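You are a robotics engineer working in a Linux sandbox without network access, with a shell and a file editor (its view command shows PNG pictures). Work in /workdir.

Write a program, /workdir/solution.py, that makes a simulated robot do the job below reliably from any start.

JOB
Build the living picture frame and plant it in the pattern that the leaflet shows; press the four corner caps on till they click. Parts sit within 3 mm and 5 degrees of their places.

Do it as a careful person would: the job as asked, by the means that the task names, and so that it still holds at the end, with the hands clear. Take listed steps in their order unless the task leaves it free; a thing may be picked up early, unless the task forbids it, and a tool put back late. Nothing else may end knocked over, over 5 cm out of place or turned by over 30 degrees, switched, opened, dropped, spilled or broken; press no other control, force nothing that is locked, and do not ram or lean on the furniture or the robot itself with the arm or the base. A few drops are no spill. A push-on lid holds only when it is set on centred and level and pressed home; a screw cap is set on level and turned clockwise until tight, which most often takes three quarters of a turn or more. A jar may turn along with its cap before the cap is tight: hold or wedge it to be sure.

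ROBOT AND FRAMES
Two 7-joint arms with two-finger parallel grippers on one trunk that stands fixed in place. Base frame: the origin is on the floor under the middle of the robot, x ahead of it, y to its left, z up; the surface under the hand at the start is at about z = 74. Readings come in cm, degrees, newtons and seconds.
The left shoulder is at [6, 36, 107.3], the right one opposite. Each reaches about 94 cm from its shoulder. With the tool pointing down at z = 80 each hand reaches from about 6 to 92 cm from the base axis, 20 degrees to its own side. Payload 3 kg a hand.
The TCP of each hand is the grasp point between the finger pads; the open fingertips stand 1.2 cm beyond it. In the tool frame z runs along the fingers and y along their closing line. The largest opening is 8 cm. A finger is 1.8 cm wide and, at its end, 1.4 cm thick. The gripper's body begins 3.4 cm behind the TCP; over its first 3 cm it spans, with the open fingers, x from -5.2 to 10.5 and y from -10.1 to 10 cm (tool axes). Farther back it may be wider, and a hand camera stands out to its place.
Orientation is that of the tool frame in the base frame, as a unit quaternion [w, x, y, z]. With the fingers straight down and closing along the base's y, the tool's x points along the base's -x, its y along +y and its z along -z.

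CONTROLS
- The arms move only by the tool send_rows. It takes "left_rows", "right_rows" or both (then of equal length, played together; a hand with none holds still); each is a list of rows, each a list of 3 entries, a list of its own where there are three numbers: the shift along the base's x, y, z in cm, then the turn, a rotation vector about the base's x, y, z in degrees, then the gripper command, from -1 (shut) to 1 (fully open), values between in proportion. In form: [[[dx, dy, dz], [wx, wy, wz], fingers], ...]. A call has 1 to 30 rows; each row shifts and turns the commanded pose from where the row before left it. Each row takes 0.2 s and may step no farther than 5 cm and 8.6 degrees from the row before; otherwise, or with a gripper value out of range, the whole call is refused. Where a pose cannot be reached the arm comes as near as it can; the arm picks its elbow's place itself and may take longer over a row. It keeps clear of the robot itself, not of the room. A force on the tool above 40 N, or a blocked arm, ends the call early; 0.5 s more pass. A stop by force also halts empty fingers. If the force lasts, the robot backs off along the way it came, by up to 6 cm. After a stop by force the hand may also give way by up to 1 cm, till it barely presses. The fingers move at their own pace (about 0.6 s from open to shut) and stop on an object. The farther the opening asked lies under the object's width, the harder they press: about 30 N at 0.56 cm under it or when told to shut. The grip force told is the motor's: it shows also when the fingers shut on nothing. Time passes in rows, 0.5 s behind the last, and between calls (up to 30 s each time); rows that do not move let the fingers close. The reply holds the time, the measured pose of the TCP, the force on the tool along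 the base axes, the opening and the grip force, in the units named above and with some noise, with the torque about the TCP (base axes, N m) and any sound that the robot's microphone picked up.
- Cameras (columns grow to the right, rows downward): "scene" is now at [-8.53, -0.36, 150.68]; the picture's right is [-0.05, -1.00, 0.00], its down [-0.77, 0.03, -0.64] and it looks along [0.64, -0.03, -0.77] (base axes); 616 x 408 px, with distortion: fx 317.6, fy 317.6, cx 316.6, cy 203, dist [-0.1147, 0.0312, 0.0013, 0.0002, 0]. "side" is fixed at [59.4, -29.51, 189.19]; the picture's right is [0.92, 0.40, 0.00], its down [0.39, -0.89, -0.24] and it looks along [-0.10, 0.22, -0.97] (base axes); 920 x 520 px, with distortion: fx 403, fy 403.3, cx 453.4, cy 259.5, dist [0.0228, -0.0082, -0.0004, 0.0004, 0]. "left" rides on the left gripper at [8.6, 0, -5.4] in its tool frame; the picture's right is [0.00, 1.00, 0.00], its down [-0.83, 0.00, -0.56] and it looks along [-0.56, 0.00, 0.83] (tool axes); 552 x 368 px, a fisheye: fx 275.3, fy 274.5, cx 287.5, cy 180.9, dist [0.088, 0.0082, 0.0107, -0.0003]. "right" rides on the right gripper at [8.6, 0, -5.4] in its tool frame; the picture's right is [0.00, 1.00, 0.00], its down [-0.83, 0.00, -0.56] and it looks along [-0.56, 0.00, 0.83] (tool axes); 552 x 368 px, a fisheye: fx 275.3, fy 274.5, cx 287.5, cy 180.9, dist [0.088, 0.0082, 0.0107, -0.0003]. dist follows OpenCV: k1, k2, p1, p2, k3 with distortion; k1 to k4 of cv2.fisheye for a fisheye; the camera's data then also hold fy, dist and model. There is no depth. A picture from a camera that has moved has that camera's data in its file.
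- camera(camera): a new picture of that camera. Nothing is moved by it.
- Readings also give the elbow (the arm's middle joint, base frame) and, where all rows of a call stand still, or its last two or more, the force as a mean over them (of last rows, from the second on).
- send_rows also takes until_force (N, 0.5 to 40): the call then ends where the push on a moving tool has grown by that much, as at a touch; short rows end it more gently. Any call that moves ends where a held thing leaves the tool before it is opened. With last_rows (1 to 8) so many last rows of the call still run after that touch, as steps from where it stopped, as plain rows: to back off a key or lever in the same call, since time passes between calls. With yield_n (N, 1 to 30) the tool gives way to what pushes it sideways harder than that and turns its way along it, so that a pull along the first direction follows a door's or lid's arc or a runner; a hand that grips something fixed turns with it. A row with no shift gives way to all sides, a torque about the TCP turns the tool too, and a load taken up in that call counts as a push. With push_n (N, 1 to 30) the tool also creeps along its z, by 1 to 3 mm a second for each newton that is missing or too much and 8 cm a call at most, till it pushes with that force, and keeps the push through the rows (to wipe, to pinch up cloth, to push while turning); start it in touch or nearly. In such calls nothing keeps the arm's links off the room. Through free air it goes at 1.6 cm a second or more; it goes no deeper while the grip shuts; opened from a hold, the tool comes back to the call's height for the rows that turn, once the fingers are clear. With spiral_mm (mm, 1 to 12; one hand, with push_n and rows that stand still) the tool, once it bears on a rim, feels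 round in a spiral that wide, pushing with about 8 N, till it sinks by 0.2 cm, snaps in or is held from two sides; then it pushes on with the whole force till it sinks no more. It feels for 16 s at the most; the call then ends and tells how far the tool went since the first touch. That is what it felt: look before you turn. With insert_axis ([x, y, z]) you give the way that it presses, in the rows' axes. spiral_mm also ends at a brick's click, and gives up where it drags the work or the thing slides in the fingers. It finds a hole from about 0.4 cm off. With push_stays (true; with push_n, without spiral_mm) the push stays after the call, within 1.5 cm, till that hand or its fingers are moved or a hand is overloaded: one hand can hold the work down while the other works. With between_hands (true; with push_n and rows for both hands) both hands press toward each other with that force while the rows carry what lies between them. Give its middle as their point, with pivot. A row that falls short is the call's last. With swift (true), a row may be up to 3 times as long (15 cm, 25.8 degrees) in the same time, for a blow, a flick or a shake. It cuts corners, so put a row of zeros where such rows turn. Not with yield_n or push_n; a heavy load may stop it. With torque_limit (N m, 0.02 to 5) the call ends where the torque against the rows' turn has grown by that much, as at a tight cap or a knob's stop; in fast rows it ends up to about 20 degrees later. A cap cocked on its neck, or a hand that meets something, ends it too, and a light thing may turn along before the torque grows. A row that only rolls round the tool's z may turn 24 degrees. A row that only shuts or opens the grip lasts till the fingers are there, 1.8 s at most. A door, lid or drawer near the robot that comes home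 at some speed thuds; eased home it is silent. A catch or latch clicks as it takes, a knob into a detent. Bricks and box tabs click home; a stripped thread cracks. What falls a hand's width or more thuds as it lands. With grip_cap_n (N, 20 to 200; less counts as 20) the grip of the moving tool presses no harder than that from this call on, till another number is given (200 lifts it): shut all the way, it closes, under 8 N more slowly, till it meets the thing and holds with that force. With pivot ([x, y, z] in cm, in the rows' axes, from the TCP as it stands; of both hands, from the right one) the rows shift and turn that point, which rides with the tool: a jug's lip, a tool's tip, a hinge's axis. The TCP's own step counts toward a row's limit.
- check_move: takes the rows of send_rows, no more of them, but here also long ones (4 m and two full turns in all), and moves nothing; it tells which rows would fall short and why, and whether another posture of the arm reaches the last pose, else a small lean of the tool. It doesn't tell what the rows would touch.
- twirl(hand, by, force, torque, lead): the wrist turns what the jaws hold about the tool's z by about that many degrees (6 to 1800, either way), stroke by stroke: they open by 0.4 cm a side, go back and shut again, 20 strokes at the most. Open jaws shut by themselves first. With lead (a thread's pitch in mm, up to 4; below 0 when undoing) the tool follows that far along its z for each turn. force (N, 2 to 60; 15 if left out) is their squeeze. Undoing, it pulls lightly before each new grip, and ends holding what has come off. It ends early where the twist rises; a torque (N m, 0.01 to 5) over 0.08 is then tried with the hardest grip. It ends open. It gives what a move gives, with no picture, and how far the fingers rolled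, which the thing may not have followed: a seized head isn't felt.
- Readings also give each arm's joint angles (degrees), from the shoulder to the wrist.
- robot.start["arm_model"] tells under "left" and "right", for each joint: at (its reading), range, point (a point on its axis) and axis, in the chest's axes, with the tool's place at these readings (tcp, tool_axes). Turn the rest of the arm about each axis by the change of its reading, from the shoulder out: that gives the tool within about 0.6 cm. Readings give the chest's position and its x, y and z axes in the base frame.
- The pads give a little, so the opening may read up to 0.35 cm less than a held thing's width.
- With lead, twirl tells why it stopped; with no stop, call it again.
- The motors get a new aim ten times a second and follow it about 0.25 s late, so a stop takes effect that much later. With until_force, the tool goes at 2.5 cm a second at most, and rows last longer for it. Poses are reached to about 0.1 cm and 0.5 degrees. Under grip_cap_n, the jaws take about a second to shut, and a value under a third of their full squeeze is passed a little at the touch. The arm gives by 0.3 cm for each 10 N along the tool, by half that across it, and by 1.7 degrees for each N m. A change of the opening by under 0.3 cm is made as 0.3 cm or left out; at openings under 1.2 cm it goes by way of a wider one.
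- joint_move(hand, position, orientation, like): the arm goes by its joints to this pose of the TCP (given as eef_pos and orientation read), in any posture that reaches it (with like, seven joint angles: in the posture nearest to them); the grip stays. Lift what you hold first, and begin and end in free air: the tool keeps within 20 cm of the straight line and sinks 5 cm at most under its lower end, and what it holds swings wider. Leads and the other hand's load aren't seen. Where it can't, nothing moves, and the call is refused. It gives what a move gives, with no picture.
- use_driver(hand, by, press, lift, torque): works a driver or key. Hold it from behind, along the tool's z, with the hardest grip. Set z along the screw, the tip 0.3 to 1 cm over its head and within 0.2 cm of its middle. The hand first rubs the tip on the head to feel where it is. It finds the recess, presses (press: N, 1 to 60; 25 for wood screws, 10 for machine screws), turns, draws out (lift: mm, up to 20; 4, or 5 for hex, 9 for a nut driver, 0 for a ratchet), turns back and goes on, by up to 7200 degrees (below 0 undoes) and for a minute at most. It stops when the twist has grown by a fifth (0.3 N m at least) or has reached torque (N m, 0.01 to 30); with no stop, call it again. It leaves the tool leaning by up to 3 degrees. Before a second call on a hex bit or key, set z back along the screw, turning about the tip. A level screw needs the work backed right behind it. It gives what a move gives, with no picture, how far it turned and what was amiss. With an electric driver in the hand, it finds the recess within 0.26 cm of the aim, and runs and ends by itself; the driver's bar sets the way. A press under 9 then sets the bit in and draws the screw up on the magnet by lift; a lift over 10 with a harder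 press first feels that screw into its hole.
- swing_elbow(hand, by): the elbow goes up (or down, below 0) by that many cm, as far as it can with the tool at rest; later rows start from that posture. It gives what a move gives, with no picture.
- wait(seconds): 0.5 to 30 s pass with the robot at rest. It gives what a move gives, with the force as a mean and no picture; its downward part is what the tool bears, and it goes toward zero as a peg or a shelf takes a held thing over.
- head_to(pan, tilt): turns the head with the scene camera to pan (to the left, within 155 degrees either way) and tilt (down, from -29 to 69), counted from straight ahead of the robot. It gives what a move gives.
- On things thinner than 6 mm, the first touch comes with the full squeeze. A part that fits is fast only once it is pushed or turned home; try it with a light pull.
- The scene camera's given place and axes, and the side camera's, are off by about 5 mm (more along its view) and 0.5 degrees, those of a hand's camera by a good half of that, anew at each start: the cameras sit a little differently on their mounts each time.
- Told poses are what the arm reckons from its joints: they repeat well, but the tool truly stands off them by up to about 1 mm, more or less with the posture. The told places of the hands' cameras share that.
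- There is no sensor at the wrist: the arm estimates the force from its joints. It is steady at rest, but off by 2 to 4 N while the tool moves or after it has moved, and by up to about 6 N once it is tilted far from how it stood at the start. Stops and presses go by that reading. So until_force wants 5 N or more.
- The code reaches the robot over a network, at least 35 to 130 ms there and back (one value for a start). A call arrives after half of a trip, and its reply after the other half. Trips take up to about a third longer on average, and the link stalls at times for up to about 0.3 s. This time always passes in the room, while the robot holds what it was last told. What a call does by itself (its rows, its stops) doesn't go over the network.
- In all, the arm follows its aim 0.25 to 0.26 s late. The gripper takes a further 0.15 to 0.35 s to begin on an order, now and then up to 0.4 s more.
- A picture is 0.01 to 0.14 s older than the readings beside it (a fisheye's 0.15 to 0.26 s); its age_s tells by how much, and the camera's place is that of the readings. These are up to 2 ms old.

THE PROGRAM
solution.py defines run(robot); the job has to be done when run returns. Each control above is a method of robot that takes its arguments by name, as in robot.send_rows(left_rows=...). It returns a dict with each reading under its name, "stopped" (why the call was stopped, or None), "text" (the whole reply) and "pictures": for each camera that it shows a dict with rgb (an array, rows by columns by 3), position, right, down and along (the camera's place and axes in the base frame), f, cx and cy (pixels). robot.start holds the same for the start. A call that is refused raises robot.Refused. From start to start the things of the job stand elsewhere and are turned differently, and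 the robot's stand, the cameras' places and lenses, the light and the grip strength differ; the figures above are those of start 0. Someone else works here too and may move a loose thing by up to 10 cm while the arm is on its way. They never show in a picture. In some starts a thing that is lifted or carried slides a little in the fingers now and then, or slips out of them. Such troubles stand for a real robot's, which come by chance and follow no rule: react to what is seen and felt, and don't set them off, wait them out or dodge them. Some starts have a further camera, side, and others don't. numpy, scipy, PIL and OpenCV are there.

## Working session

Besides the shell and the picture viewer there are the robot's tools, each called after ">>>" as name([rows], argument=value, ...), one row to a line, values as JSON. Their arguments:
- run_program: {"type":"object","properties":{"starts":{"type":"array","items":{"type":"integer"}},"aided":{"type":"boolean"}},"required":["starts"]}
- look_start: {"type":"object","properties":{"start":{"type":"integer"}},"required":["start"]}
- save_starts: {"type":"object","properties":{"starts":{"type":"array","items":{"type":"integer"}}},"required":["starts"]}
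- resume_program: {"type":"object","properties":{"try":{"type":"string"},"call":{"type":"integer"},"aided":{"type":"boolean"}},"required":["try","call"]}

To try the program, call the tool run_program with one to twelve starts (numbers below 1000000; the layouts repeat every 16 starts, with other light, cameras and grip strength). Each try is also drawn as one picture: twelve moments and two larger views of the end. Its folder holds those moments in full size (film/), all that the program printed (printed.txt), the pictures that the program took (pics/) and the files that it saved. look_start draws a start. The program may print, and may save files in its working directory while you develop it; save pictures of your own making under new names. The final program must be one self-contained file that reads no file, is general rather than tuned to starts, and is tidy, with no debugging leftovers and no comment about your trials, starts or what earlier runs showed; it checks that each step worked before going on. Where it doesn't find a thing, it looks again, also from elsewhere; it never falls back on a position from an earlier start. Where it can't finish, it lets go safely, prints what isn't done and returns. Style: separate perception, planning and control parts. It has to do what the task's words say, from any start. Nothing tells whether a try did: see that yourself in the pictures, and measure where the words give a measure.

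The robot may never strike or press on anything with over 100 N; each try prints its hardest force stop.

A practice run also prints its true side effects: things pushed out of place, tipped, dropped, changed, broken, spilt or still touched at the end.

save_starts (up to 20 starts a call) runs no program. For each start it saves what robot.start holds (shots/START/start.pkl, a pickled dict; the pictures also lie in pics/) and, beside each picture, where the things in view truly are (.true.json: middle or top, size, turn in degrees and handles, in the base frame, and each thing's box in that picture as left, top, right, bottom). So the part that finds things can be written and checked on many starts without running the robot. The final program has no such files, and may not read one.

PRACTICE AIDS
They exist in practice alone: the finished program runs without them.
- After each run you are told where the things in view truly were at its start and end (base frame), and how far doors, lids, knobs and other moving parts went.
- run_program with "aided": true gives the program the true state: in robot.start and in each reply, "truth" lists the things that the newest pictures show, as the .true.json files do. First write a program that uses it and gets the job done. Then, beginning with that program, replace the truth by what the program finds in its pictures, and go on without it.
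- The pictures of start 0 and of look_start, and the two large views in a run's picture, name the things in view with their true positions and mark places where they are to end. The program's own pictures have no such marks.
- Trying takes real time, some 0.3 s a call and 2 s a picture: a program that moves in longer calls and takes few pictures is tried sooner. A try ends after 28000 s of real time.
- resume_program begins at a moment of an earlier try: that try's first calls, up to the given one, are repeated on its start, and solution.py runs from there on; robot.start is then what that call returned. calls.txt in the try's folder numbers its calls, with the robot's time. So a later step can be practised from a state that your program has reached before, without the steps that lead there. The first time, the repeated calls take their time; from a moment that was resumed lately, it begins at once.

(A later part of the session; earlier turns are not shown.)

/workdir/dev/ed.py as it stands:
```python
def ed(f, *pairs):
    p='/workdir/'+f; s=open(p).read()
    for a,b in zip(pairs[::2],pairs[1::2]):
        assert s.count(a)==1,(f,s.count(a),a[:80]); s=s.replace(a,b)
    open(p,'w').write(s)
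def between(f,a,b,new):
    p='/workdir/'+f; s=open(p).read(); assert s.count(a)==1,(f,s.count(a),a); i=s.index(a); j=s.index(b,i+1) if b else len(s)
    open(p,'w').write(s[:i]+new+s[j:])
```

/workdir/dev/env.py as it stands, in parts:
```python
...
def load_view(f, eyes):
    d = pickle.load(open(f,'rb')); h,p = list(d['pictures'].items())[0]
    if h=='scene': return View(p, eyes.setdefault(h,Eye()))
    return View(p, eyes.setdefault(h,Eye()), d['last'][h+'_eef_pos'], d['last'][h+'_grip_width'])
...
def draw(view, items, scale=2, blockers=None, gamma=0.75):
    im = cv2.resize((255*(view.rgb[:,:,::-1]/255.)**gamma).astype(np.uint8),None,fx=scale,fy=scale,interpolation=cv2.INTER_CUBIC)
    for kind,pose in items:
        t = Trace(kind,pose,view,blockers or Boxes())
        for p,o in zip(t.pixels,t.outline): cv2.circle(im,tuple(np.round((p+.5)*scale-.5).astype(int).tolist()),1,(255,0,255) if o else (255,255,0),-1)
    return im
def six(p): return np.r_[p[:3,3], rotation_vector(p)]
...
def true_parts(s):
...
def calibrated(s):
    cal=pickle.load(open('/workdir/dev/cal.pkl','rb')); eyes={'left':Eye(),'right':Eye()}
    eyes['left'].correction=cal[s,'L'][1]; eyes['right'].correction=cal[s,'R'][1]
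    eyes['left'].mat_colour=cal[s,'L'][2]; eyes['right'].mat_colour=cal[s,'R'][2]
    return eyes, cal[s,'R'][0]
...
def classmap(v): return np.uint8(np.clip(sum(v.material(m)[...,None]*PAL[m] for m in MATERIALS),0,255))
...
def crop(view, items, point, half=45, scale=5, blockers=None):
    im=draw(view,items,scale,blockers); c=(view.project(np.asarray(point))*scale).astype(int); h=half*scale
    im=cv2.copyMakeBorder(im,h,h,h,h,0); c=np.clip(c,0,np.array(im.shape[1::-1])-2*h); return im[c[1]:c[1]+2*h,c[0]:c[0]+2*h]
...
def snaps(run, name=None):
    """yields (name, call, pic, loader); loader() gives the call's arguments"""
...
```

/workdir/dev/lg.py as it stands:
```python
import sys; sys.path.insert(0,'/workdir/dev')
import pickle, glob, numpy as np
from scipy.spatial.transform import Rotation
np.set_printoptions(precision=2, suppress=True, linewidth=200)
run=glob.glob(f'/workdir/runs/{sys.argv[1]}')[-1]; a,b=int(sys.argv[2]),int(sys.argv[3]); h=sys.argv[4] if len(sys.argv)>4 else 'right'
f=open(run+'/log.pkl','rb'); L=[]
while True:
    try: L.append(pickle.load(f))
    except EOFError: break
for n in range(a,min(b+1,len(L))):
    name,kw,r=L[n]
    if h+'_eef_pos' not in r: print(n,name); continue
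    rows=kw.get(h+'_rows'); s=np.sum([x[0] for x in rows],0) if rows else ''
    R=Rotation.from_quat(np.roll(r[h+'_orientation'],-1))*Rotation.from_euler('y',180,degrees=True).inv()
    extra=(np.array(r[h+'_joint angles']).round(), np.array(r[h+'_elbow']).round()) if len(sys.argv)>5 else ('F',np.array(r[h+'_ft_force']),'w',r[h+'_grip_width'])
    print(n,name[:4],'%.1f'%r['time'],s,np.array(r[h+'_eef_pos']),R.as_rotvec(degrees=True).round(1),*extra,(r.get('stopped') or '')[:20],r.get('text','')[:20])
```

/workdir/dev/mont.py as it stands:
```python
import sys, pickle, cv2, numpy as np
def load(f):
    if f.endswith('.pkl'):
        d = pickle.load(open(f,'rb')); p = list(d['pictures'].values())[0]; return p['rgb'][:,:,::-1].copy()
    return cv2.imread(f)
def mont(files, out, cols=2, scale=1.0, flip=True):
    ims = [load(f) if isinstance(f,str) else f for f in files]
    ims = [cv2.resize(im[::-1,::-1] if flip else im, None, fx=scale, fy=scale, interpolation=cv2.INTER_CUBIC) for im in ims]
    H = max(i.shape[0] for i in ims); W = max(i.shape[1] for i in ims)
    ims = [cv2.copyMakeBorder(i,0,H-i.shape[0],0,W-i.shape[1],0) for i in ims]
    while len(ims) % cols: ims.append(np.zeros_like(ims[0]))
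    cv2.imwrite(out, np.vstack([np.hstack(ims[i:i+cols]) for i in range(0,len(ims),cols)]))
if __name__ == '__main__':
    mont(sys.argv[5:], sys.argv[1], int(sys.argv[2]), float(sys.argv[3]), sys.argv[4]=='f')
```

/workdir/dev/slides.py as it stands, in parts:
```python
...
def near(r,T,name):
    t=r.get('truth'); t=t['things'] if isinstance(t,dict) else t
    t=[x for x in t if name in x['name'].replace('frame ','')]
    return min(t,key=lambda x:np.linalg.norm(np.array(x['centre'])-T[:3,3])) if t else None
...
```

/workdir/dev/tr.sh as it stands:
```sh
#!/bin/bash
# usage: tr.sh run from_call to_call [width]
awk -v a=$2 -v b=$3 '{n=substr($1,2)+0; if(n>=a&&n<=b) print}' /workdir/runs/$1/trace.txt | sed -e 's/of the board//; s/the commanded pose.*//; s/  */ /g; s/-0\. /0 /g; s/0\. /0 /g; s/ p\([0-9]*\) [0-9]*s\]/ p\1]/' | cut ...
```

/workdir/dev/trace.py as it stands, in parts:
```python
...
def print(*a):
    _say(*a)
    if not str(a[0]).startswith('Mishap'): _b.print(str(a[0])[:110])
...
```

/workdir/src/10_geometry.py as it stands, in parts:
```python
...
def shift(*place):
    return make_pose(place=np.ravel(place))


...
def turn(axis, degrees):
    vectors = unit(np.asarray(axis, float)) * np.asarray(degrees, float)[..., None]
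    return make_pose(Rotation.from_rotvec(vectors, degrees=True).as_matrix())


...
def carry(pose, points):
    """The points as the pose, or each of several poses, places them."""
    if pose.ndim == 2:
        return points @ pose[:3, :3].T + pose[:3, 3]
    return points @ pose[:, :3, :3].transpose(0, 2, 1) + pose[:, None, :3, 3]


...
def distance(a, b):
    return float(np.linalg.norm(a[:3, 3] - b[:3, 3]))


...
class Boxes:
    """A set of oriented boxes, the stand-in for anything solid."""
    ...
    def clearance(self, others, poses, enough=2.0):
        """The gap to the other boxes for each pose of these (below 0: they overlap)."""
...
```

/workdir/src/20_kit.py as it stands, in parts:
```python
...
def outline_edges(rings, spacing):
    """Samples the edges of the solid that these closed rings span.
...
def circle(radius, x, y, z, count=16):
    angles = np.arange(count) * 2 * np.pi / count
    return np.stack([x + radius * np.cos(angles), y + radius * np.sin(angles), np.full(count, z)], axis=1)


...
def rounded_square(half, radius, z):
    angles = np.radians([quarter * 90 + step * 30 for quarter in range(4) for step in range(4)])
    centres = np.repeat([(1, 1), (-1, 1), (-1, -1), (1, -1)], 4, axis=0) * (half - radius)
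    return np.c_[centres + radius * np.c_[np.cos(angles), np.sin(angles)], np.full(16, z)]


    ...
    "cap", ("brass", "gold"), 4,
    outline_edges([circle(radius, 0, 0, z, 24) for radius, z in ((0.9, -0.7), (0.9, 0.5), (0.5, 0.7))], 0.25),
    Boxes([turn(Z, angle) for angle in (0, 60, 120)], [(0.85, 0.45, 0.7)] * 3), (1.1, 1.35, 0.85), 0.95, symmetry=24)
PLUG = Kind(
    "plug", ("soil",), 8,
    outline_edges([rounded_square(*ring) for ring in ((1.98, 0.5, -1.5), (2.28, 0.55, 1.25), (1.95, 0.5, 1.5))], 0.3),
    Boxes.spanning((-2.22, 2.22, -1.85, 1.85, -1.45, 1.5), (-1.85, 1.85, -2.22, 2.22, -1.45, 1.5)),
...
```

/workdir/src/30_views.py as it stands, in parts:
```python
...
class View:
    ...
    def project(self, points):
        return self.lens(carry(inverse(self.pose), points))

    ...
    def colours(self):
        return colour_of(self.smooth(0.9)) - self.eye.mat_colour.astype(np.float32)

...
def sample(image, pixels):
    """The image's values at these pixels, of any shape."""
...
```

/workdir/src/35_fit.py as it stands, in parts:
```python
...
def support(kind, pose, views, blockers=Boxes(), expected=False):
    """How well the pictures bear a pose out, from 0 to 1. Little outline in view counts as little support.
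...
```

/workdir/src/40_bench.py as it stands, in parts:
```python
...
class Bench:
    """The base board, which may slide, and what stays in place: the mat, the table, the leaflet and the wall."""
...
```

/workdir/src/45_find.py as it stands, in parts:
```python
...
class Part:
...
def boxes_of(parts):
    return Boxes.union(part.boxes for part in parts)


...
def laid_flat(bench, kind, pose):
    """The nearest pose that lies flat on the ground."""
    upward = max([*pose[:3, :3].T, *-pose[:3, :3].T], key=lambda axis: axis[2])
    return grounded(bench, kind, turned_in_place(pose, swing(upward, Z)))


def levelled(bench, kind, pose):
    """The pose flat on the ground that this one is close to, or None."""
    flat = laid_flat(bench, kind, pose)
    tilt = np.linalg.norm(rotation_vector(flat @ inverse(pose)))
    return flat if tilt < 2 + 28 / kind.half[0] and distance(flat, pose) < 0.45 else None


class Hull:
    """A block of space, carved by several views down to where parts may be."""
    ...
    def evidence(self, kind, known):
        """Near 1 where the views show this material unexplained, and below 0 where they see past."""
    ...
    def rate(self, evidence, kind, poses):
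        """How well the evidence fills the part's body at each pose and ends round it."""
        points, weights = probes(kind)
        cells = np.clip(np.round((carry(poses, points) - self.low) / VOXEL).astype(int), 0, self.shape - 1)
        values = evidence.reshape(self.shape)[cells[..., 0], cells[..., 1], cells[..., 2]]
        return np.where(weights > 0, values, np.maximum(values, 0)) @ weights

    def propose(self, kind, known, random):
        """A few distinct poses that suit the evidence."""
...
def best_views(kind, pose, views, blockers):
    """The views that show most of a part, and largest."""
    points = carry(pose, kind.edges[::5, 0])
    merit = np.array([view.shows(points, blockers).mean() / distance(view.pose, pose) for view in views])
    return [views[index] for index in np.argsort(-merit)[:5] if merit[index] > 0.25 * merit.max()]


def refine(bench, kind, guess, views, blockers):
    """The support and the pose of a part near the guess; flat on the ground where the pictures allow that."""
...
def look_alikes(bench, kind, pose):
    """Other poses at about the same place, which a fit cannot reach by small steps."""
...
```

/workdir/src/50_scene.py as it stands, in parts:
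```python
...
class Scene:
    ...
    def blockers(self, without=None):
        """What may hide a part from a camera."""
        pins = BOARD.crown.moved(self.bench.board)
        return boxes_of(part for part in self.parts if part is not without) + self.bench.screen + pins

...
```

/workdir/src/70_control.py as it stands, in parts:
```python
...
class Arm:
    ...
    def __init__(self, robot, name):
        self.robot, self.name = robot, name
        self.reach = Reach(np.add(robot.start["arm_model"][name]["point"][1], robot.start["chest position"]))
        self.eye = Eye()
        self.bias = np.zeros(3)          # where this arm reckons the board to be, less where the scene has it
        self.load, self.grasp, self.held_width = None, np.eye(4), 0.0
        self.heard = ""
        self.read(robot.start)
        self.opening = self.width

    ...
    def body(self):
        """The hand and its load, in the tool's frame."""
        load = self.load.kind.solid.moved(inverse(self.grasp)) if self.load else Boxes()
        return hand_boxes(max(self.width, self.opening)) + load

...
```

```bash
cd /workdir; python3 - <<'EOF'
import sys; sys.path.insert(0,'dev')
from ed import ed
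ed('src/20_kit.py',
"""outline_edges([circle(radius, 0, 0, z, 24) for radius, z in ((0.9, -0.7), (0.9, 0.5), (0.5, 0.7))], 0.25),
    Boxes([turn(Z, angle) for angle in (0, 60, 120)], [(0.85, 0.45, 0.7)] * 3), (1.1, 1.35, 0.85), 0.95, symmetry=24)""",
"""outline_edges([circle(radius, 0, 0, z, 24) for radius, z in ((0.88, -0.76), (0.88, 0.44), (0.65, 0.64), (0.25, 0.76))],
                  0.25),
    Boxes([turn(Z, angle) for angle in (0, 60, 120)], [(0.85, 0.45, 0.74)] * 3), (1.2, 1.45, 0.95), 0.95, symmetry=24)""",
"""outline_edges([rounded_square(*ring) for ring in ((1.98, 0.5, -1.5), (2.28, 0.55, 1.25), (1.95, 0.5, 1.5))], 0.3),""",
"""outline_edges([rounded_square(half, 0.6, z) for half, z in ((1.85, -1.5), (2.04, -1.32), (2.27, 1.26), (2.18, 1.5))], 0.3),""")
import pickle
s=pickle.load(open('shots/0/start.pkl','rb')); m=s['arm_model']['right']; print(m['at'], m['range']); print(m['point']); print(m['axis']); print(m['tcp'])
EOF
dev/tr.sh 013_start2 176 226 230 | grep -v board; python3 dev/lg.py 013_start2 181 222 right j | grep send | cut -c1-170;  python3 dev/lg.py 013_start2 195 232 left j | grep send | cut -c1-170
```

```text
[15.7, -4.93, 5.11, 131.37, 0.55, 53.53, 20.45] [[-164.0, 164.0], [-99.0, 99.0], [-164.0, 164.0], [6.0, 174.0], [-164.0, 164.0], [-33.0, 179.0], [-209.0, 119.0]]
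[[6.0, -36.0, 0.0], [6.0, -36.0, 0.0], [3.38, -36.74, 31.48], [11.07, -33.81, 32.19], [44.57, -21.22, 16.01], [44.57, -21.22, 16.01], [52.81, -18.15, 5.31]]
[[0.0, 0.0, 1.0], [-0.2706, 0.9627, 0.0], [-0.0828, -0.0233, 0.9963], [-0.355, 0.9348, -0.0077], [0.7535, 0.2813, -0.5942], [-0.3497, 0.9369, 0.0], [0.0001, 0.0, -1.0]]
[52.81, -18.15, -4.69]
[177 p37] held [ 0.01 -0.01 0 0 -0.04 0.05] sup 0.76
[182 p38] examine True 1 [ 0.02 -0.04 -0.01] [0.04 0.15]
[182 p38] PLAN 1.8s short side [65.3, -33.0, 75.9] t90 -> short side at x 0.0, y -12.3 r c12.3 o6.2 k0 g[-2.2, 0.5, 0.0] yaw -9>184 tilt 10>46 l c0.0 o4.2 k0 g[3.1, -0.0, 1.5] yaw -179>0 tilt 90>10
[185 p39] track True [ 0.02 -0.01 0 0 0.05 -0.01] sup 0.90
[190 p39] hold 3.96
[195 p40] held [ 0.02 -0.01 -0.02 -0.04 0.18 -0.03] sup 0.91
[198 p41] track True [-0.13 -0.01 -0.04 -0.14 0.33 0.09] sup 0.74
[203 p41] hold 1.96
[210 p42] held [ 0.01 0 -0.04 -0.01 0.76 -0.43] sup 0.66
[213 p42] lined [ 0.01 -0.02] [-0.25 0.16 0.04]
[214 p42] rise -0.07 [ 0.01 -0.02] F [ 0.1 -1. 3. ]
[217 p43] held [ 0.04 0.01 -0.03 -0.07 0.27 -0.17] sup 0.69
[222 p44] examine True 1 [-0.04 -0.02 0 ] [0.05 0.09]
[222 p44] PLAN 3.4s cap [57.8, -10.6, 75.6] t0 -> cap at x 6.4, y 12.2 l c3.4 o4.0 k0 g[-0.0, -0.3, 0.8] yaw -87>-15 tilt 0>0
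[225 p45] track True [-0.04 0.05 0 0 0 -0.17] sup 0.85
183 send 289.7 [  1.47 -50.13  -2.85] [ 62.04 -32.4   82.86] [ -0.8 -10.2  -9.5] [ 15.  24. -10. 131.   5.  15.  11.] [ 26. -32. 133.]  
186 send 291.8 [ 0.15 -0.11 -0.84] [ 62.2  -32.44  81.99] [-0.8 -9.8 -9.4] [ 14.  25.  -9. 130.   5.  15.  10.] [ 27. -32. 132.]  
187 send 294.8 [ 0.88 -0.2  -5.  ] [ 63.04 -32.72  76.97] [-0.8 -9.8 -9.4] [ 12.  34.  -7. 127.   7.  10.   9.] [ 30. -32. 129.]  
188 send 296.1 [ 0.14  0.06 -0.57] [ 63.12 -32.63  76.45] [ -0.8 -10.3  -9.5] [ 12.  34.  -7. 127.   7.   9.   9.] [ 30. -32. 129.]  
189 send 297.3 [0. 0. 0.] [ 63.12 -32.64  76.44] [ -0.8 -10.3  -9.5] [ 12.  34.  -7. 127.   7.   9.   9.] [ 30. -32. 129.]  
191 send 300.0 [0. 0. 2.] [ 63.17 -32.62  78.45] [ -0.8 -10.3  -9.5] [ 12.  32.  -8. 128.   7.  11.  10.] [ 29. -32. 130.]  
192 send 301.5 [0.   0.   6.01] [ 63.17 -32.66  84.46] [ -0.8 -10.3  -9.5] [ 14.  23. -10. 130.   4.  18.  11.] [ 26. -33. 133.]  
193 send 307.7 [-10.81  32.27   7.03] [52.36 -0.42 91.59] [ -14.6   67.5 -161.9] [ -32.   37.   64.  127.   28.   28. -184.] [ 28. -41. 130.]  
196 send 312.3  [52.36 -0.44 91.6 ] [ -14.6   67.5 -162. ] [ -32.   37.   64.  128.   28.   28. -184.] [ 28. -41. 130.]  
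199 send 314.3  [52.36 -0.41 91.59] [ -14.6   67.5 -162. ] [ -32.   37.   64.  127.   28.   28. -184.] [ 28. -41. 130.]  
200 send 317.3  [52.36 -0.43 91.59] [ -14.6   67.5 -162. ] [ -32.   37.   64.  127.   28.   28. -184.] [ 28. -41. 130.]  
201 send 318.6  [52.37 -0.43 91.59] [ -14.6   67.5 -162. ] [ -32.   37.   64.  127.   28.   28. -184.] [ 28. -41. 130.]  
202 send 320.7  [52.37 -0.45 91.61] [ -14.6   67.5 -162. ] [ -32.   37.   64.  127.   28.   28. -184.] [ 28. -41. 130.]  
204 send 323.0 [0. 0. 0.] [52.37 -0.45 91.61] [ -14.6   67.5 -162. ] [ -32.   37.   64.  128.   28.   28. -184.] [ 28. -41. 130.]  
205 send 324.8 [ 1.16 -4.54  4.5 ] [53.49 -4.94 96.12] [ -14.4   67.3 -162. ] [ -43.   30.   70.  128.   30.   37. -186.] [ 25. -43. 133.]  
206 send 330.7 [-16.49 -33.06   6.98] [ 36.99 -37.96 102.99] [-0.1 -0.2 -0. ] [-63. -69.  53. 159.  49.  82. -46.] [ -1.  -8. 123.]  
207 send 332.9  [ 36.99 -37.96 102.99] [-0.1 -0.2  0.1] [-63. -69.  53. 158.  49.  82. -46.] [ -1.  -8. 123.]  
211 send 337.5  [ 36.99 -37.96 102.99] [-0.1 -0.2  0.1] [-63. -69.  53. 158.  49.  82. -46.] [ -1.  -8. 123.]  
212 send 338.7  [ 36.98 -37.97 102.99] [-0.1 -0.2  0.1] [-63. -69.  53. 159.  49.  82. -46.] [ -1.  -8. 123.]  
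213 send 339.6  [ 36.98 -37.97 102.99] [-0.1 -0.2  0.1] [-63. -69.  53. 159.  49.  82. -46.] [ -1.  -8. 123.]  
214 send 343.4  [ 36.98 -37.96 102.99] [-0.1 -0.2  0.1] [-63. -69.  53. 158.  49.  82. -46.] [ -1.  -8. 123.] stopped in row 15 (l 
215 send 344.1  [ 36.99 -37.97 102.99] [-0.1 -0.2  0.1] [-63. -69.  53. 158.  49.  82. -46.] [ -1.  -8. 123.]  
218 send 346.7  [ 36.98 -37.96 102.99] [-0.1 -0.2  0.1] [-63. -69.  53. 158.  49.  82. -46.] [ -1.  -8. 123.]  
220 send 349.6  [ 36.99 -37.96 102.98] [-0.1 -0.2  0.1] [-63. -69.  53. 158.  49.  82. -46.] [ -1.  -8. 123.]  
196 send 312.3 [  8.97 -32.42  -6.32] [45.95  5.47 96.92] [-44.8  -9.6   3.6] [ 66.  -5. -30. 146.  88.  26. -40.] [ 12.  34. 139.]  
199 send 314.3 [ 0.21 -0.55 -0.7 ] [46.19  5.04 96.21] [-44.4  -9.5   3.5] [ 66.  -3. -30. 145.  89.  26. -41.] [ 12.  33. 139.]  
200 send 317.3 [ 0.89 -3.62 -3.55] [47.08  1.43 92.6 ] [-44.7  -9.8   4.1] [ 66.   8. -28. 138. 101.  29. -47.] [ 14.  27. 138.]  
201 send 318.6 [ 0.11 -0.43 -0.36] [47.2   0.98 92.31] [-44.5 -10.1   4. ] [ 66.   9. -28. 138. 102.  28. -48.] [ 14.  26. 137.]  
202 send 320.7 [0. 0. 0.] [47.19  1.   92.31] [-44.4 -10.    4. ] [ 66.   9. -28. 138. 102.  28. -48.] [ 14.  26. 137.]  
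204 send 323.0  [47.2   0.98 92.31] [-44.5 -10.    4. ] [ 66.   9. -28. 138. 102.  28. -48.] [ 14.  26. 137.]  
205 send 324.8  [47.21  0.97 92.29] [-44.5 -10.    4. ] [ 66.   9. -28. 138. 102.  28. -48.] [ 14.  26. 137.]  
206 send 330.7  [47.22  0.98 92.29] [-44.4 -10.    4.1] [ 66.   9. -28. 138. 102.  28. -48.] [ 14.  26. 137.]  
207 send 332.9 [11.83 -7.75 -5.85] [59.11 -6.73 86.47] [ -0.2 -10.4  -0.1] [ 80.  46. -46. 102.  38.  41.  18.] [ 16.  10. 125.]  
211 send 337.5 [-0.03  0.   -2.54] [59.02 -6.79 83.91] [  0.2 -10.8  -0.2] [ 80.  49. -44. 101.  40.  39.  18.] [ 16.  10. 123.]  
212 send 338.7 [ 0.03  0.04 -0.52] [59.05 -6.75 83.3 ] [  0.2 -10.8  -0.2] [ 80.  50. -44. 101.  40.  38.  17.] [ 17.  10. 123.]  
213 send 339.6 [-0.    0.   -0.36] [59.06 -6.76 83.03] [ -0.2 -10.8  -0.2] [ 79.  50. -43. 101.  41.  38.  17.] [ 17.  10. 123.]  
214 send 343.4 [ 0.    0.   -3.88] [59.07 -6.77 79.58] [ -0.2 -10.7  -0.1] [ 77.  53. -40. 100.  42.  35.  16.] [ 18.   9. 121.] stopped in row 15 (l 
215 send 344.1 [0.   0.   0.25] [59.09 -6.75 79.77] [ -0.2 -10.8  -0.2] [ 77.  53. -40. 100.  42.  35.  16.] [ 18.   9. 121.]  
218 send 346.7 [0. 0. 0.] [59.09 -6.76 79.77] [ -0.2 -10.8  -0.2] [ 77.  53. -40. 100.  42.  35.  16.] [ 18.   9. 121.]  
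220 send 349.6 [0.  0.  6.5] [59.03 -6.76 86.33] [ -0.2 -10.8  -0.2] [ 80.  46. -45. 102.  37.  40.  19.] [ 16.  11. 125.]  
223 send 357.8 [-1.27 -4.15 -3.41] [ 57.82 -10.79  82.94] [  0.    0.  -87.4] [ 62.  47. -25.  90.  24.  48. -59.] [ 22.  13. 123.]  
226 send 359.9 [-0.07 -0.02 -0.87] [ 57.76 -10.81  82.1 ] [  0.    0.  -87.2] [ 62.  48. -24.  90.  24.  48. -59.] [ 22.  12. 123.]  
227 send 362.8 [-0.03 -0.03 -5.11] [ 57.74 -10.86  76.96] [  0.    0.  -87.2] [ 60.  53. -22.  88.  25.  44. -59.] [ 23.  12. 120.]  
228 send 364.2 [-0.01  0.02 -0.57] [ 57.73 -10.87  76.42] [  0.    0.  -87.2] [ 60.  54. -21.  88.  25.  44. -59.] [ 24.  12. 120.]  
229 send 365.5 [0. 0. 0.] [ 57.72 -10.87  76.41] [  0.    0.  -87.2] [ 60.  54. -21.  88.  25.  44. -59.] [ 24.  12. 120.]  
231 send 368.2 [0. 0. 2.] [ 57.74 -10.88  78.49] [  0.    0.  -87.2] [ 62.  52. -23.  88.  26.  45. -59.] [ 23.  12. 121.]  
232 send 369.8 [0.   0.   5.93] [ 57.75 -10.82  84.35] [  0.    0.  -87.2] [ 62.  45. -24.  90.  23.  50. -58.] [ 22.  13. 124.]  
```

```bash
cd /workdir; cat > dev/t12.py <<'EOF'
from env import *
for n,c,p,load in snaps('013_start2','search'):
    if c not in (157,341): continue
    s,views,low,high=load(); print(c,low,high,len(views))
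    if c==157:
        for part in s.loose:
            if part.kind is SHORT_SIDE:
                bl=s.blockers(part); near=[v for v in best_views(part.kind,part.pose,views,bl) if distance(v.pose,part.pose)<45]
                print(len(near),refine(s.bench,part.kind,part.pose,near,bl)[0],[round(support(part.kind,part.pose,[v],bl),2) for v in near],support(part.kind,part.pose,near,bl,True))
        ims=[crop(v,[(part.kind,part.pose)],part.place,80,2,bl) for v in near]
    else:
        hull=Hull(s.bench,views,low,high); rnd=np.random.default_rng(4); true=shift(46.6,6.2,76.8)@turn(Z,90)
        ev=hull.evidence(LONG_DIVIDER,s.parts); print('rate',hull.rate(ev,LONG_DIVIDER,true[None]), (ev>0.3).sum())
        for g in hull.propose(LONG_DIVIDER,s.parts,rnd):
            bl=(boxes_of(s.parts)+s.bench.screen).near(g[:3,3],25); vs=best_views(LONG_DIVIDER,g,views,bl); sc,po=refine(s.bench,LONG_DIVIDER,g,vs,bl); print(six(g),round(sc,2),six(po))
        print('true',refine(s.bench,LONG_DIVIDER,true,views,bl)[0],[round(support(LONG_DIVIDER,true,[v],bl),2) for v in views])
        a=np.hstack([draw(v,[(LONG_DIVIDER,true)],1) for v in views[:3]]); b=np.hstack([classmap(v) for v in views[:3]])
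im=np.hstack(ims); im=cv2.copyMakeBorder(im,0,0,0,a.shape[1]-im.shape[1],0)
cv2.imwrite('/tmp/a.png',np.vstack([a,b,im]))
EOF
cd dev; python3 t12.py; grep -h " board " ../runs/013_start{2,3}/trace.txt | grep -v PLAN | sed 's/.*\] \(0\.[0-9]*\) .*/\1/' | sort | tr '\n' ' '; echo; grep -h "  board " ../runs/013_start15/trace.txt | cut -c1-80
```

```text
157 [ 47.55 -49.32] [ 85.55 -11.32] 4
4 0.6127546057611921 [0.52, 0.54, 0.58, 0.63] 0.8376729292885631
341 [ 27.51 -13.4 ] [65.51 24.6 ] 4
rate [0.49] 2008
[  46.38    5.19   76.97 -124.29  121.16   -9.78] 0.46 [  46.56    4.8    76.47 -123.86  117.88   -9.19]
[ 46.49   6.41  76.93 118.91 121.22   8.02] 0.49 [ 46.57   6.19  76.44 119.33 125.08  14.09]
[ 46.46   5.95  76.98 121.3  124.45  10.38] 0.49 [ 46.56   6.19  76.47 119.5  125.13  13.2 ]
[46.29  6.21 76.86 -7.   -4.4  91.22] 0.51 [46.42  6.26 76.68 -6.39 -5.52 92.25]
[  46.5     5.64   76.95 -125.89  123.06  -14.17] 0.49 [  46.54    6.19   76.49 -124.17  118.6    -9.48]
[46.52  6.32 76.47 -4.5  -1.81 91.39] 0.52 [46.49  6.27 76.62 -7.19 -5.97 91.92]
true 0.6092417195234872 [0.51, 0.48, 0.55, 0.5]
0.69 0.70 0.72 0.72 0.73 0.73 0.73 0.74 0.74 0.74 0.75 0.75 0.75 0.75 0.75 0.76 0.76 0.76 0.77 0.77 0.77 0.78 0.78 0.78 0.78 0.79 0.79 0.79 0.79 0.81 0.81 0.82 0.82 0.82 0.83 0.84 0.84 0.84 0.90 0.91 0.94 0.94 0.98 0.99 
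[97 p23 154s]   board [-0.01  0.03 -0.02] 0.95 [ 0.  0. -0.]
[110 p25 171s]   board [-0.01  0.   -0.01] 0.97 [-0.01  0.03 -0.02]
[123 p27 192s]   board [ 0.04  0.   -0.01] 0.88 [-0.02  0.03 -0.02]
[135 p29 208s]   board [ 0.    0.01 -0.03] 0.89 [ 0.02  0.04 -0.03]
[148 p31 231s]   board [ 0.02 -0.04  0.01] 0.88 [ 0.02  0.04 -0.06]
[160 p33 247s]   board [ 0.02 -0.02 -0.01] 0.88 [ 0.04  0.   -0.05]
[173 p35 269s]   board [-0.06  0.04 -0.  ] 0.81 [ 0.06 -0.02 -0.06]
[184 p36 300s]   board None 0.23 [-0.    0.02 -0.06]
[218 p44 346s]   board [-0.01 -0.    0.03] 0.43 [-0.    0.02 -0.06]
[238 p49 379s]   board [-0.   -0.   -0.01] 0.37 [ -7.75 -12.74  -1.81]
[257 p54 411s]   board [-0.    0.01  0.02] 0.40 [ -7.72 -12.73  -1.97]
[281 p60 453s]   board [-0.02 -0.03  0.03] 0.42 [ -7.72 -12.73  -2.  ]
[300 p65 486s]   board [-0.   -0.01  0.  ] 0.43 [ -7.79 -12.67  -1.72]
[321 p70 520s]   board [-0.   -0.   -0.03] 0.42 [ -7.74 -12.59  -1.73]
```

View /tmp/a.png

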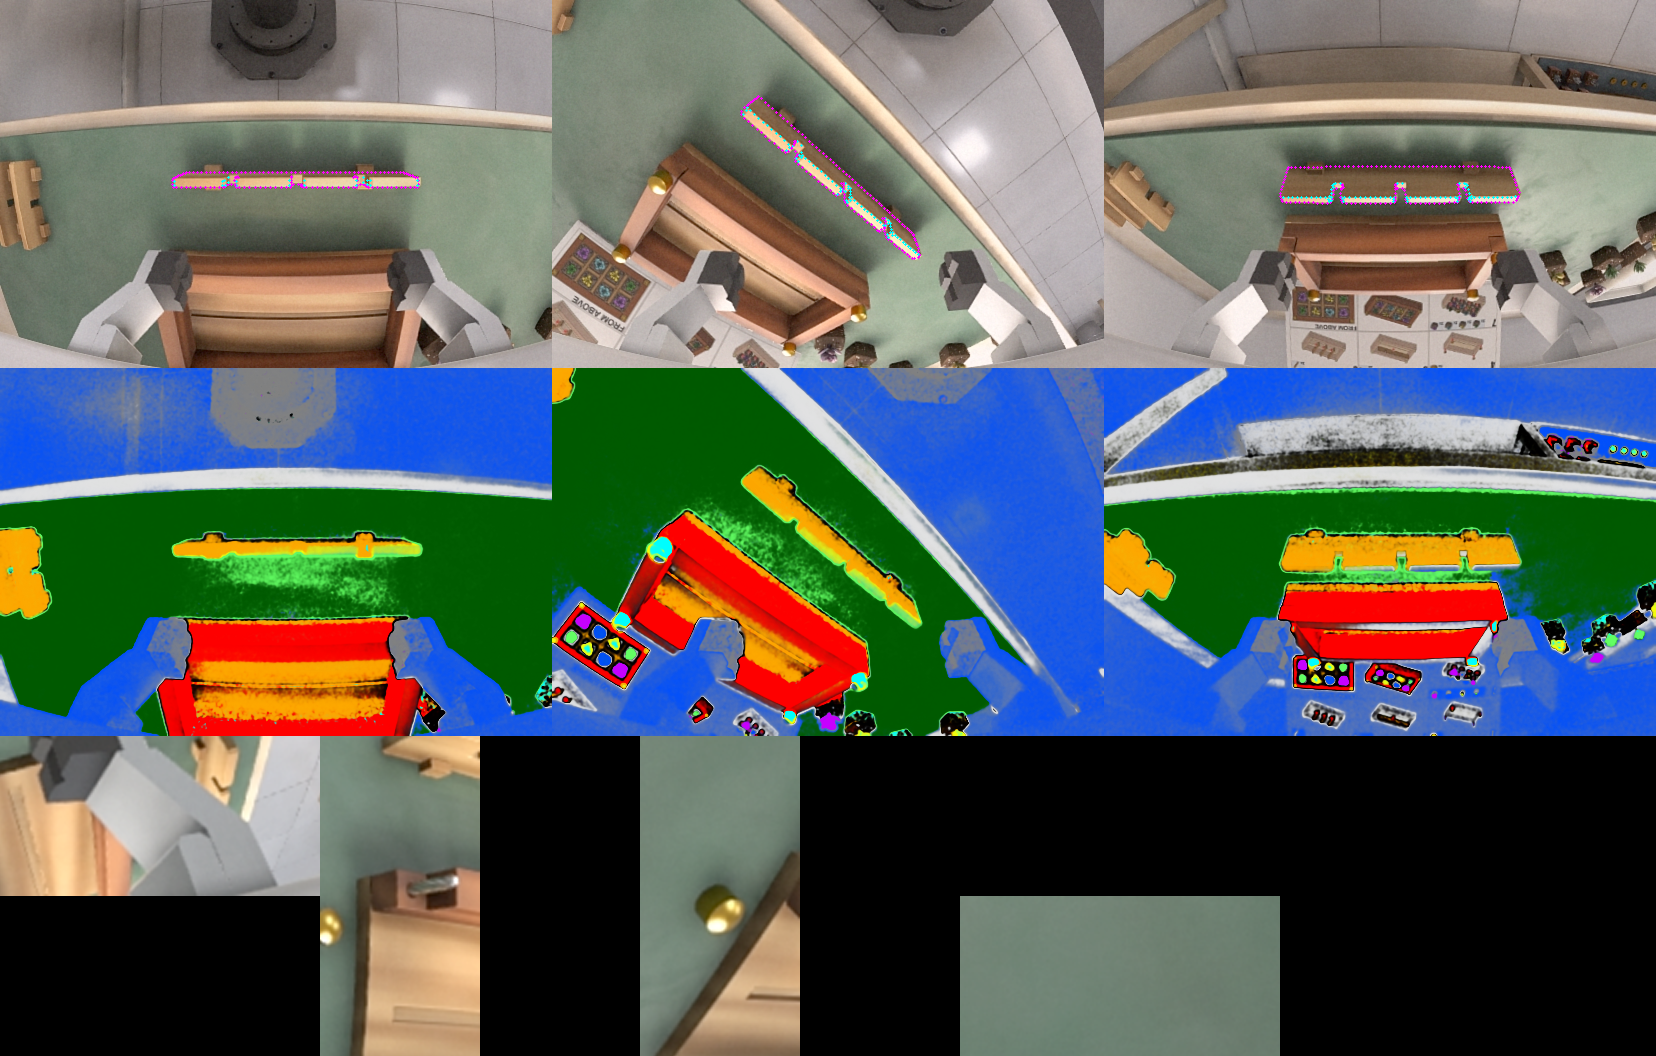

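```bash
cd /workdir; cat > dev/t12.py <<'EOF'
from env import *
for n,c,p,load in snaps('013_start2','search'):
    if c!=341: continue
    s,views,low,high=load(); true=shift(46.6,6.2,76.8)@turn(Z,90)
    for v in views[:3]:
        pts=carry(true,np.array([(x,0,1.9) for x in (-9,-3,3,9)])); px=v.project(pts)
        print(sample(v.rgb,px).tolist(), sample(v.colours(),px).round(2).tolist(), v.eye.mat_colour)
        sat=v.rgb.max(2); print([(t,round(float((sat>t).mean()),4)) for t in (220,235,245,250,254)])
EOF
cd dev; python3 t12.py; head -30 t6.py; head -20 t7.py
```

```text
[[222, 158, 98], [230, 178, 121], [231, 200, 147], [225, 199, 144]] [[0.46000000834465027, -0.2800000011920929, 0.47999998927116394], [0.36000001430511475, -0.18000000715255737, 0.6200000047683716], [0.25999999046325684, -0.11999999731779099, 0.7200000286102295], [0.23999999463558197, -0.11999999731779099, 0.7099999785423279]] [-0.12 -0.19  4.58]
[(220, 0.0236), (235, 0.0008), (245, 0.0), (250, 0.0), (254, 0.0)]
[[252, 183, 120], [255, 212, 149], [255, 231, 169], [255, 235, 175]] [[0.4399999976158142, -0.20999999344348907, 0.6399999856948853], [0.30000001192092896, -0.1599999964237213, 0.7699999809265137], [0.20999999344348907, -0.11999999731779099, 0.8600000143051147], [0.1899999976158142, -0.10000000149011612, 0.8799999952316284]] [-0.12 -0.19  4.58]
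[(220, 0.0701), (235, 0.0545), (245, 0.044), (250, 0.0366), (254, 0.0224)]
[[232, 175, 122], [240, 212, 168], [237, 225, 196], [235, 222, 196]] [[0.4000000059604645, -0.14000000059604645, 0.5799999833106995], [0.23000000417232513, -0.029999999329447746, 0.7599999904632568], [0.17000000178813934, 0.05999999865889549, 0.8199999928474426], [0.18000000715255737, 0.05999999865889549, 0.8100000023841858]] [-0.12 -0.19  4.58]
[(220, 0.0387), (235, 0.0177), (245, 0.0067), (250, 0.0044), (254, 0.0008)]
from env import *
def DBG(kind,score,pose,fits,rivals): log.append((kind,score,pose,np.array([f[0] for f in fits]),np.array([r[0] for r in rivals])))
import env; env.DEBUG=DBG
for s in [int(a) for a in sys.argv[1:]] or STARTS:
    eyes,B=calibrated(s); bench=Bench(B); bench.mat=(-21,34.5,-45,45); log=[]; known=[]; t=time.time(); ims=[]
    for h,lo,hi in (('R',(-24,-60),(35,12)),('L',(-24,8),(35,55))):
        V=[load_view(f'runs/008_start{s}/{n}{h}{i}.pkl',eyes) for n,c in (('cal',4),('sur',4 if h=='R' else 3)) for i in range(c)]
        known+=find_parts(bench,V,B[:2,3]+lo,B[:2,3]+hi,known)
        ims+=[draw(v,[(p.kind,p.pose) for p in known],1.5) for v in (V[4],V[-1])]
    print('start',s,'found',len(known),'%.1f s'%(time.time()-t)); T=true_parts(s)
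    for kind,score,pose,f,r in log:
        c=[(distance(p,pose),p,tl) for k,p,_,tl in T if k is kind]
        e=''
        if c: d,p,tl=min(c,key=lambda c:c[0]); e=perr(kind,p,pose)
        if kind is CAP or score<.75 or tl or abs(e[:3]).max()>.2 or e[3]>3:
            print('  ',kind.name,'%.2f'%score,pose[:3,3]-B[:3,3],'tilt %.0f'%angle_between(pose[:3,2],Z),e,tl if c else '',r)
    mont(ims,f'pics/f{s}.png',2,1,True)
from env import *
from scipy.optimize import minimize
data=pickle.load(open('dev/colours.pkl','rb')); rng=np.random.default_rng(0)
lab=dict(mat='mat',board='pale',pale='pale',red='red',soil='soil',table='table',purple='purple',blue='blue',golden='gold',houseleek='green')
D={}
for s in STARTS:
    eyes,B=calibrated(s)
    for k,v in data.items():
        if k[0]==s and k[3] in lab: D.setdefault(lab[k[3]],[]).append(colour_of(v)-eyes['left' if k[1]=='L' else 'right'].mat_colour)
D={k:np.concatenate(v) for k,v in D.items()}
for k,x in D.items():
    x=x[rng.permutation(len(x))[:6000]]
    def nll(p):
        MATERIALS[k]=(p[:3],np.abs(p[3:])); return -np.log(likelihood(x,k)+1e-3).mean()
    old=MATERIALS[k]; r=minimize(nll,np.r_[old[0],old[1]],method='Nelder-Mead',options=dict(maxiter=2500)); print(k,np.round(r.x,3).tolist()); MATERIALS[k]=old
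for k,x in D.items():
    o=np.array([likelihood(x,m) for m in MATERIALS]); o/=o.sum(0); print(k,{m:round(float(a),2) for m,a in zip(MATERIALS,o.mean(1)) if a>.015})
```

```bash
cd /workdir; python3 - <<'EOF'
import sys; sys.path.insert(0,'dev')
from ed import ed, between
between('src/45_find.py','def levelled(','class Hull','''def levelled(bench, kind, pose):
    """The pose flat on the ground that this one is close to, or None."""
    flat, points = laid_flat(bench, kind, pose), kind.edges[:, 0]
    return flat if np.linalg.norm(carry(flat, points) - carry(pose, points), axis=1).max() < 0.85 else None


''')
EOF
cat > dev/t13.py <<'EOF'
from env import *
import env
def fp(hull, kind, known, random):
    bench, others, fits = hull.bench, boxes_of(known), []
    for guess in hull.propose(kind, known, random):
        blockers = (others + bench.screen).near(guess[:3, 3], 25)
        if views := best_views(kind, guess, hull.views, blockers):
            score, pose = refine(bench, kind, guess, views, blockers)
            if kind.body.clearance(others, pose[None])[0] > -0.4: fits.append((score, pose, views, blockers))
    if not fits: return None
    score, pose, views, blockers = max(fits, key=lambda fit: fit[0])
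    rivals = [refine(bench, kind, guess, views, blockers) for guess in look_alikes(bench, kind, pose)]
    score, pose = max([(score, pose), *rivals], key=lambda fit: fit[0])
    return score, support(kind,pose,views,blockers,True), pose
for s in [int(a) for a in sys.argv[1:]]:
    eyes,B=calibrated(s); bench=Bench(B); bench.mat=(-21,34.5,-45,45); known=[]; T=true_parts(s); good={}; bad={}
    for h,lo,hi in (('R',(-24,-60),(35,12)),('L',(-24,8),(35,55))):
        V=[load_view(f'/workdir/runs/008_start{s}/{n}{h}{i}.pkl',eyes) for n,c in (('cal',4),('sur',4 if h=='R' else 3)) for i in range(c)]
        hull=Hull(bench,V,B[:2,3]+lo,B[:2,3]+hi); rnd=np.random.default_rng(0)
        for kind in (LONG_SIDE, SHORT_SIDE, LONG_DIVIDER, SHORT_DIVIDER, PLUG, CAP):
            while (r:=fp(hull,kind,known,rnd)):
                ok=(r[0]>0.55 and sum(p.kind is CAP for p in known)<4) if kind is CAP else any(k is kind and distance(p,r[2])<1 for k,p,_,_ in T)
                (good if ok else bad).setdefault(kind.name,[]).append(r[:2])
                if not ok: break
                known.append(Part(kind,r[2]))
    print(s,len(known),'good',{k:np.round(min(v),2).tolist() for k,v in good.items()},'\n    bad',{k:np.round(max(v),2).tolist() for k,v in bad.items()},flush=True)
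EOF
cd dev; (python3 t13.py 17 18 19 20 21 > /tmp/o1.txt 2>&1 & python3 t13.py 25 27 30 31 > /tmp/o2.txt 2>&1; wait); cat /tmp/o1.txt /tmp/o2.txt | sed "s/'//g"
```

```text
17 20 good {long side: [0.85, 0.85], short side: [0.95, 0.93], long divider: [0.89, 0.89], short divider: [0.79, 0.81], cap: [0.96, 0.85], plug: [0.8, 0.88]} 
    bad {long side: [0.62, 0.59], short side: [0.14, 0.25], long divider: [0.51, 0.49]}
18 20 good {long side: [0.83, 0.92], short side: [0.91, 0.88], long divider: [0.88, 0.88], short divider: [0.82, 0.83], cap: [0.88, 0.78], plug: [0.86, 0.89]} 
    bad {long side: [0.61, 0.6], long divider: [0.53, 0.48]}
19 20 good {long side: [0.88, 0.91], short side: [0.93, 0.9], long divider: [0.87, 0.87], short divider: [0.84, 0.85], cap: [0.93, 0.82], plug: [0.82, 0.88]} 
    bad {long side: [0.57, 0.64], long divider: [0.55, 0.51]}
20 20 good {long side: [0.83, 0.91], short side: [0.89, 0.85], long divider: [0.88, 0.88], short divider: [0.84, 0.84], cap: [0.95, 0.84], plug: [0.86, 0.89]} 
    bad {long side: [0.53, 0.54], long divider: [0.42, 0.46]}
21 20 good {long side: [0.86, 0.92], short side: [0.85, 0.85], long divider: [0.89, 0.89], short divider: [0.85, 0.87], cap: [0.97, 0.89], plug: [0.83, 0.89]} 
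    bad {long side: [0.58, 0.59], long divider: [0.52, 0.49], cap: [0.15, 0.24]}
25 20 good {long side: [0.82, 0.88], short side: [0.88, 0.85], long divider: [0.86, 0.85], short divider: [0.76, 0.74], cap: [0.94, 0.84], plug: [0.84, 0.86]} 
    bad {long side: [0.61, 0.6], long divider: [0.55, 0.52]}
27 20 good {long side: [0.8, 0.84], short side: [0.76, 0.79], long divider: [0.72, 0.85], short divider: [0.78, 0.84], cap: [0.88, 0.81], plug: [0.87, 0.92]} 
    bad {long side: [0.51, 0.55], long divider: [0.49, 0.54]}
30 20 good {long side: [0.81, 0.9], short side: [0.93, 0.92], long divider: [0.86, 0.86], short divider: [0.82, 0.83], cap: [0.9, 0.85], plug: [0.9, 0.94]} 
    bad {long divider: [0.41, 0.45]}
31 20 good {long side: [0.87, 0.92], short side: [0.83, 0.91], long divider: [0.88, 0.89], short divider: [0.79, 0.81], cap: [0.88, 0.71], plug: [0.87, 0.9]} 
    bad {long side: [0.54, 0.52], long divider: [0.55, 0.56]}
```

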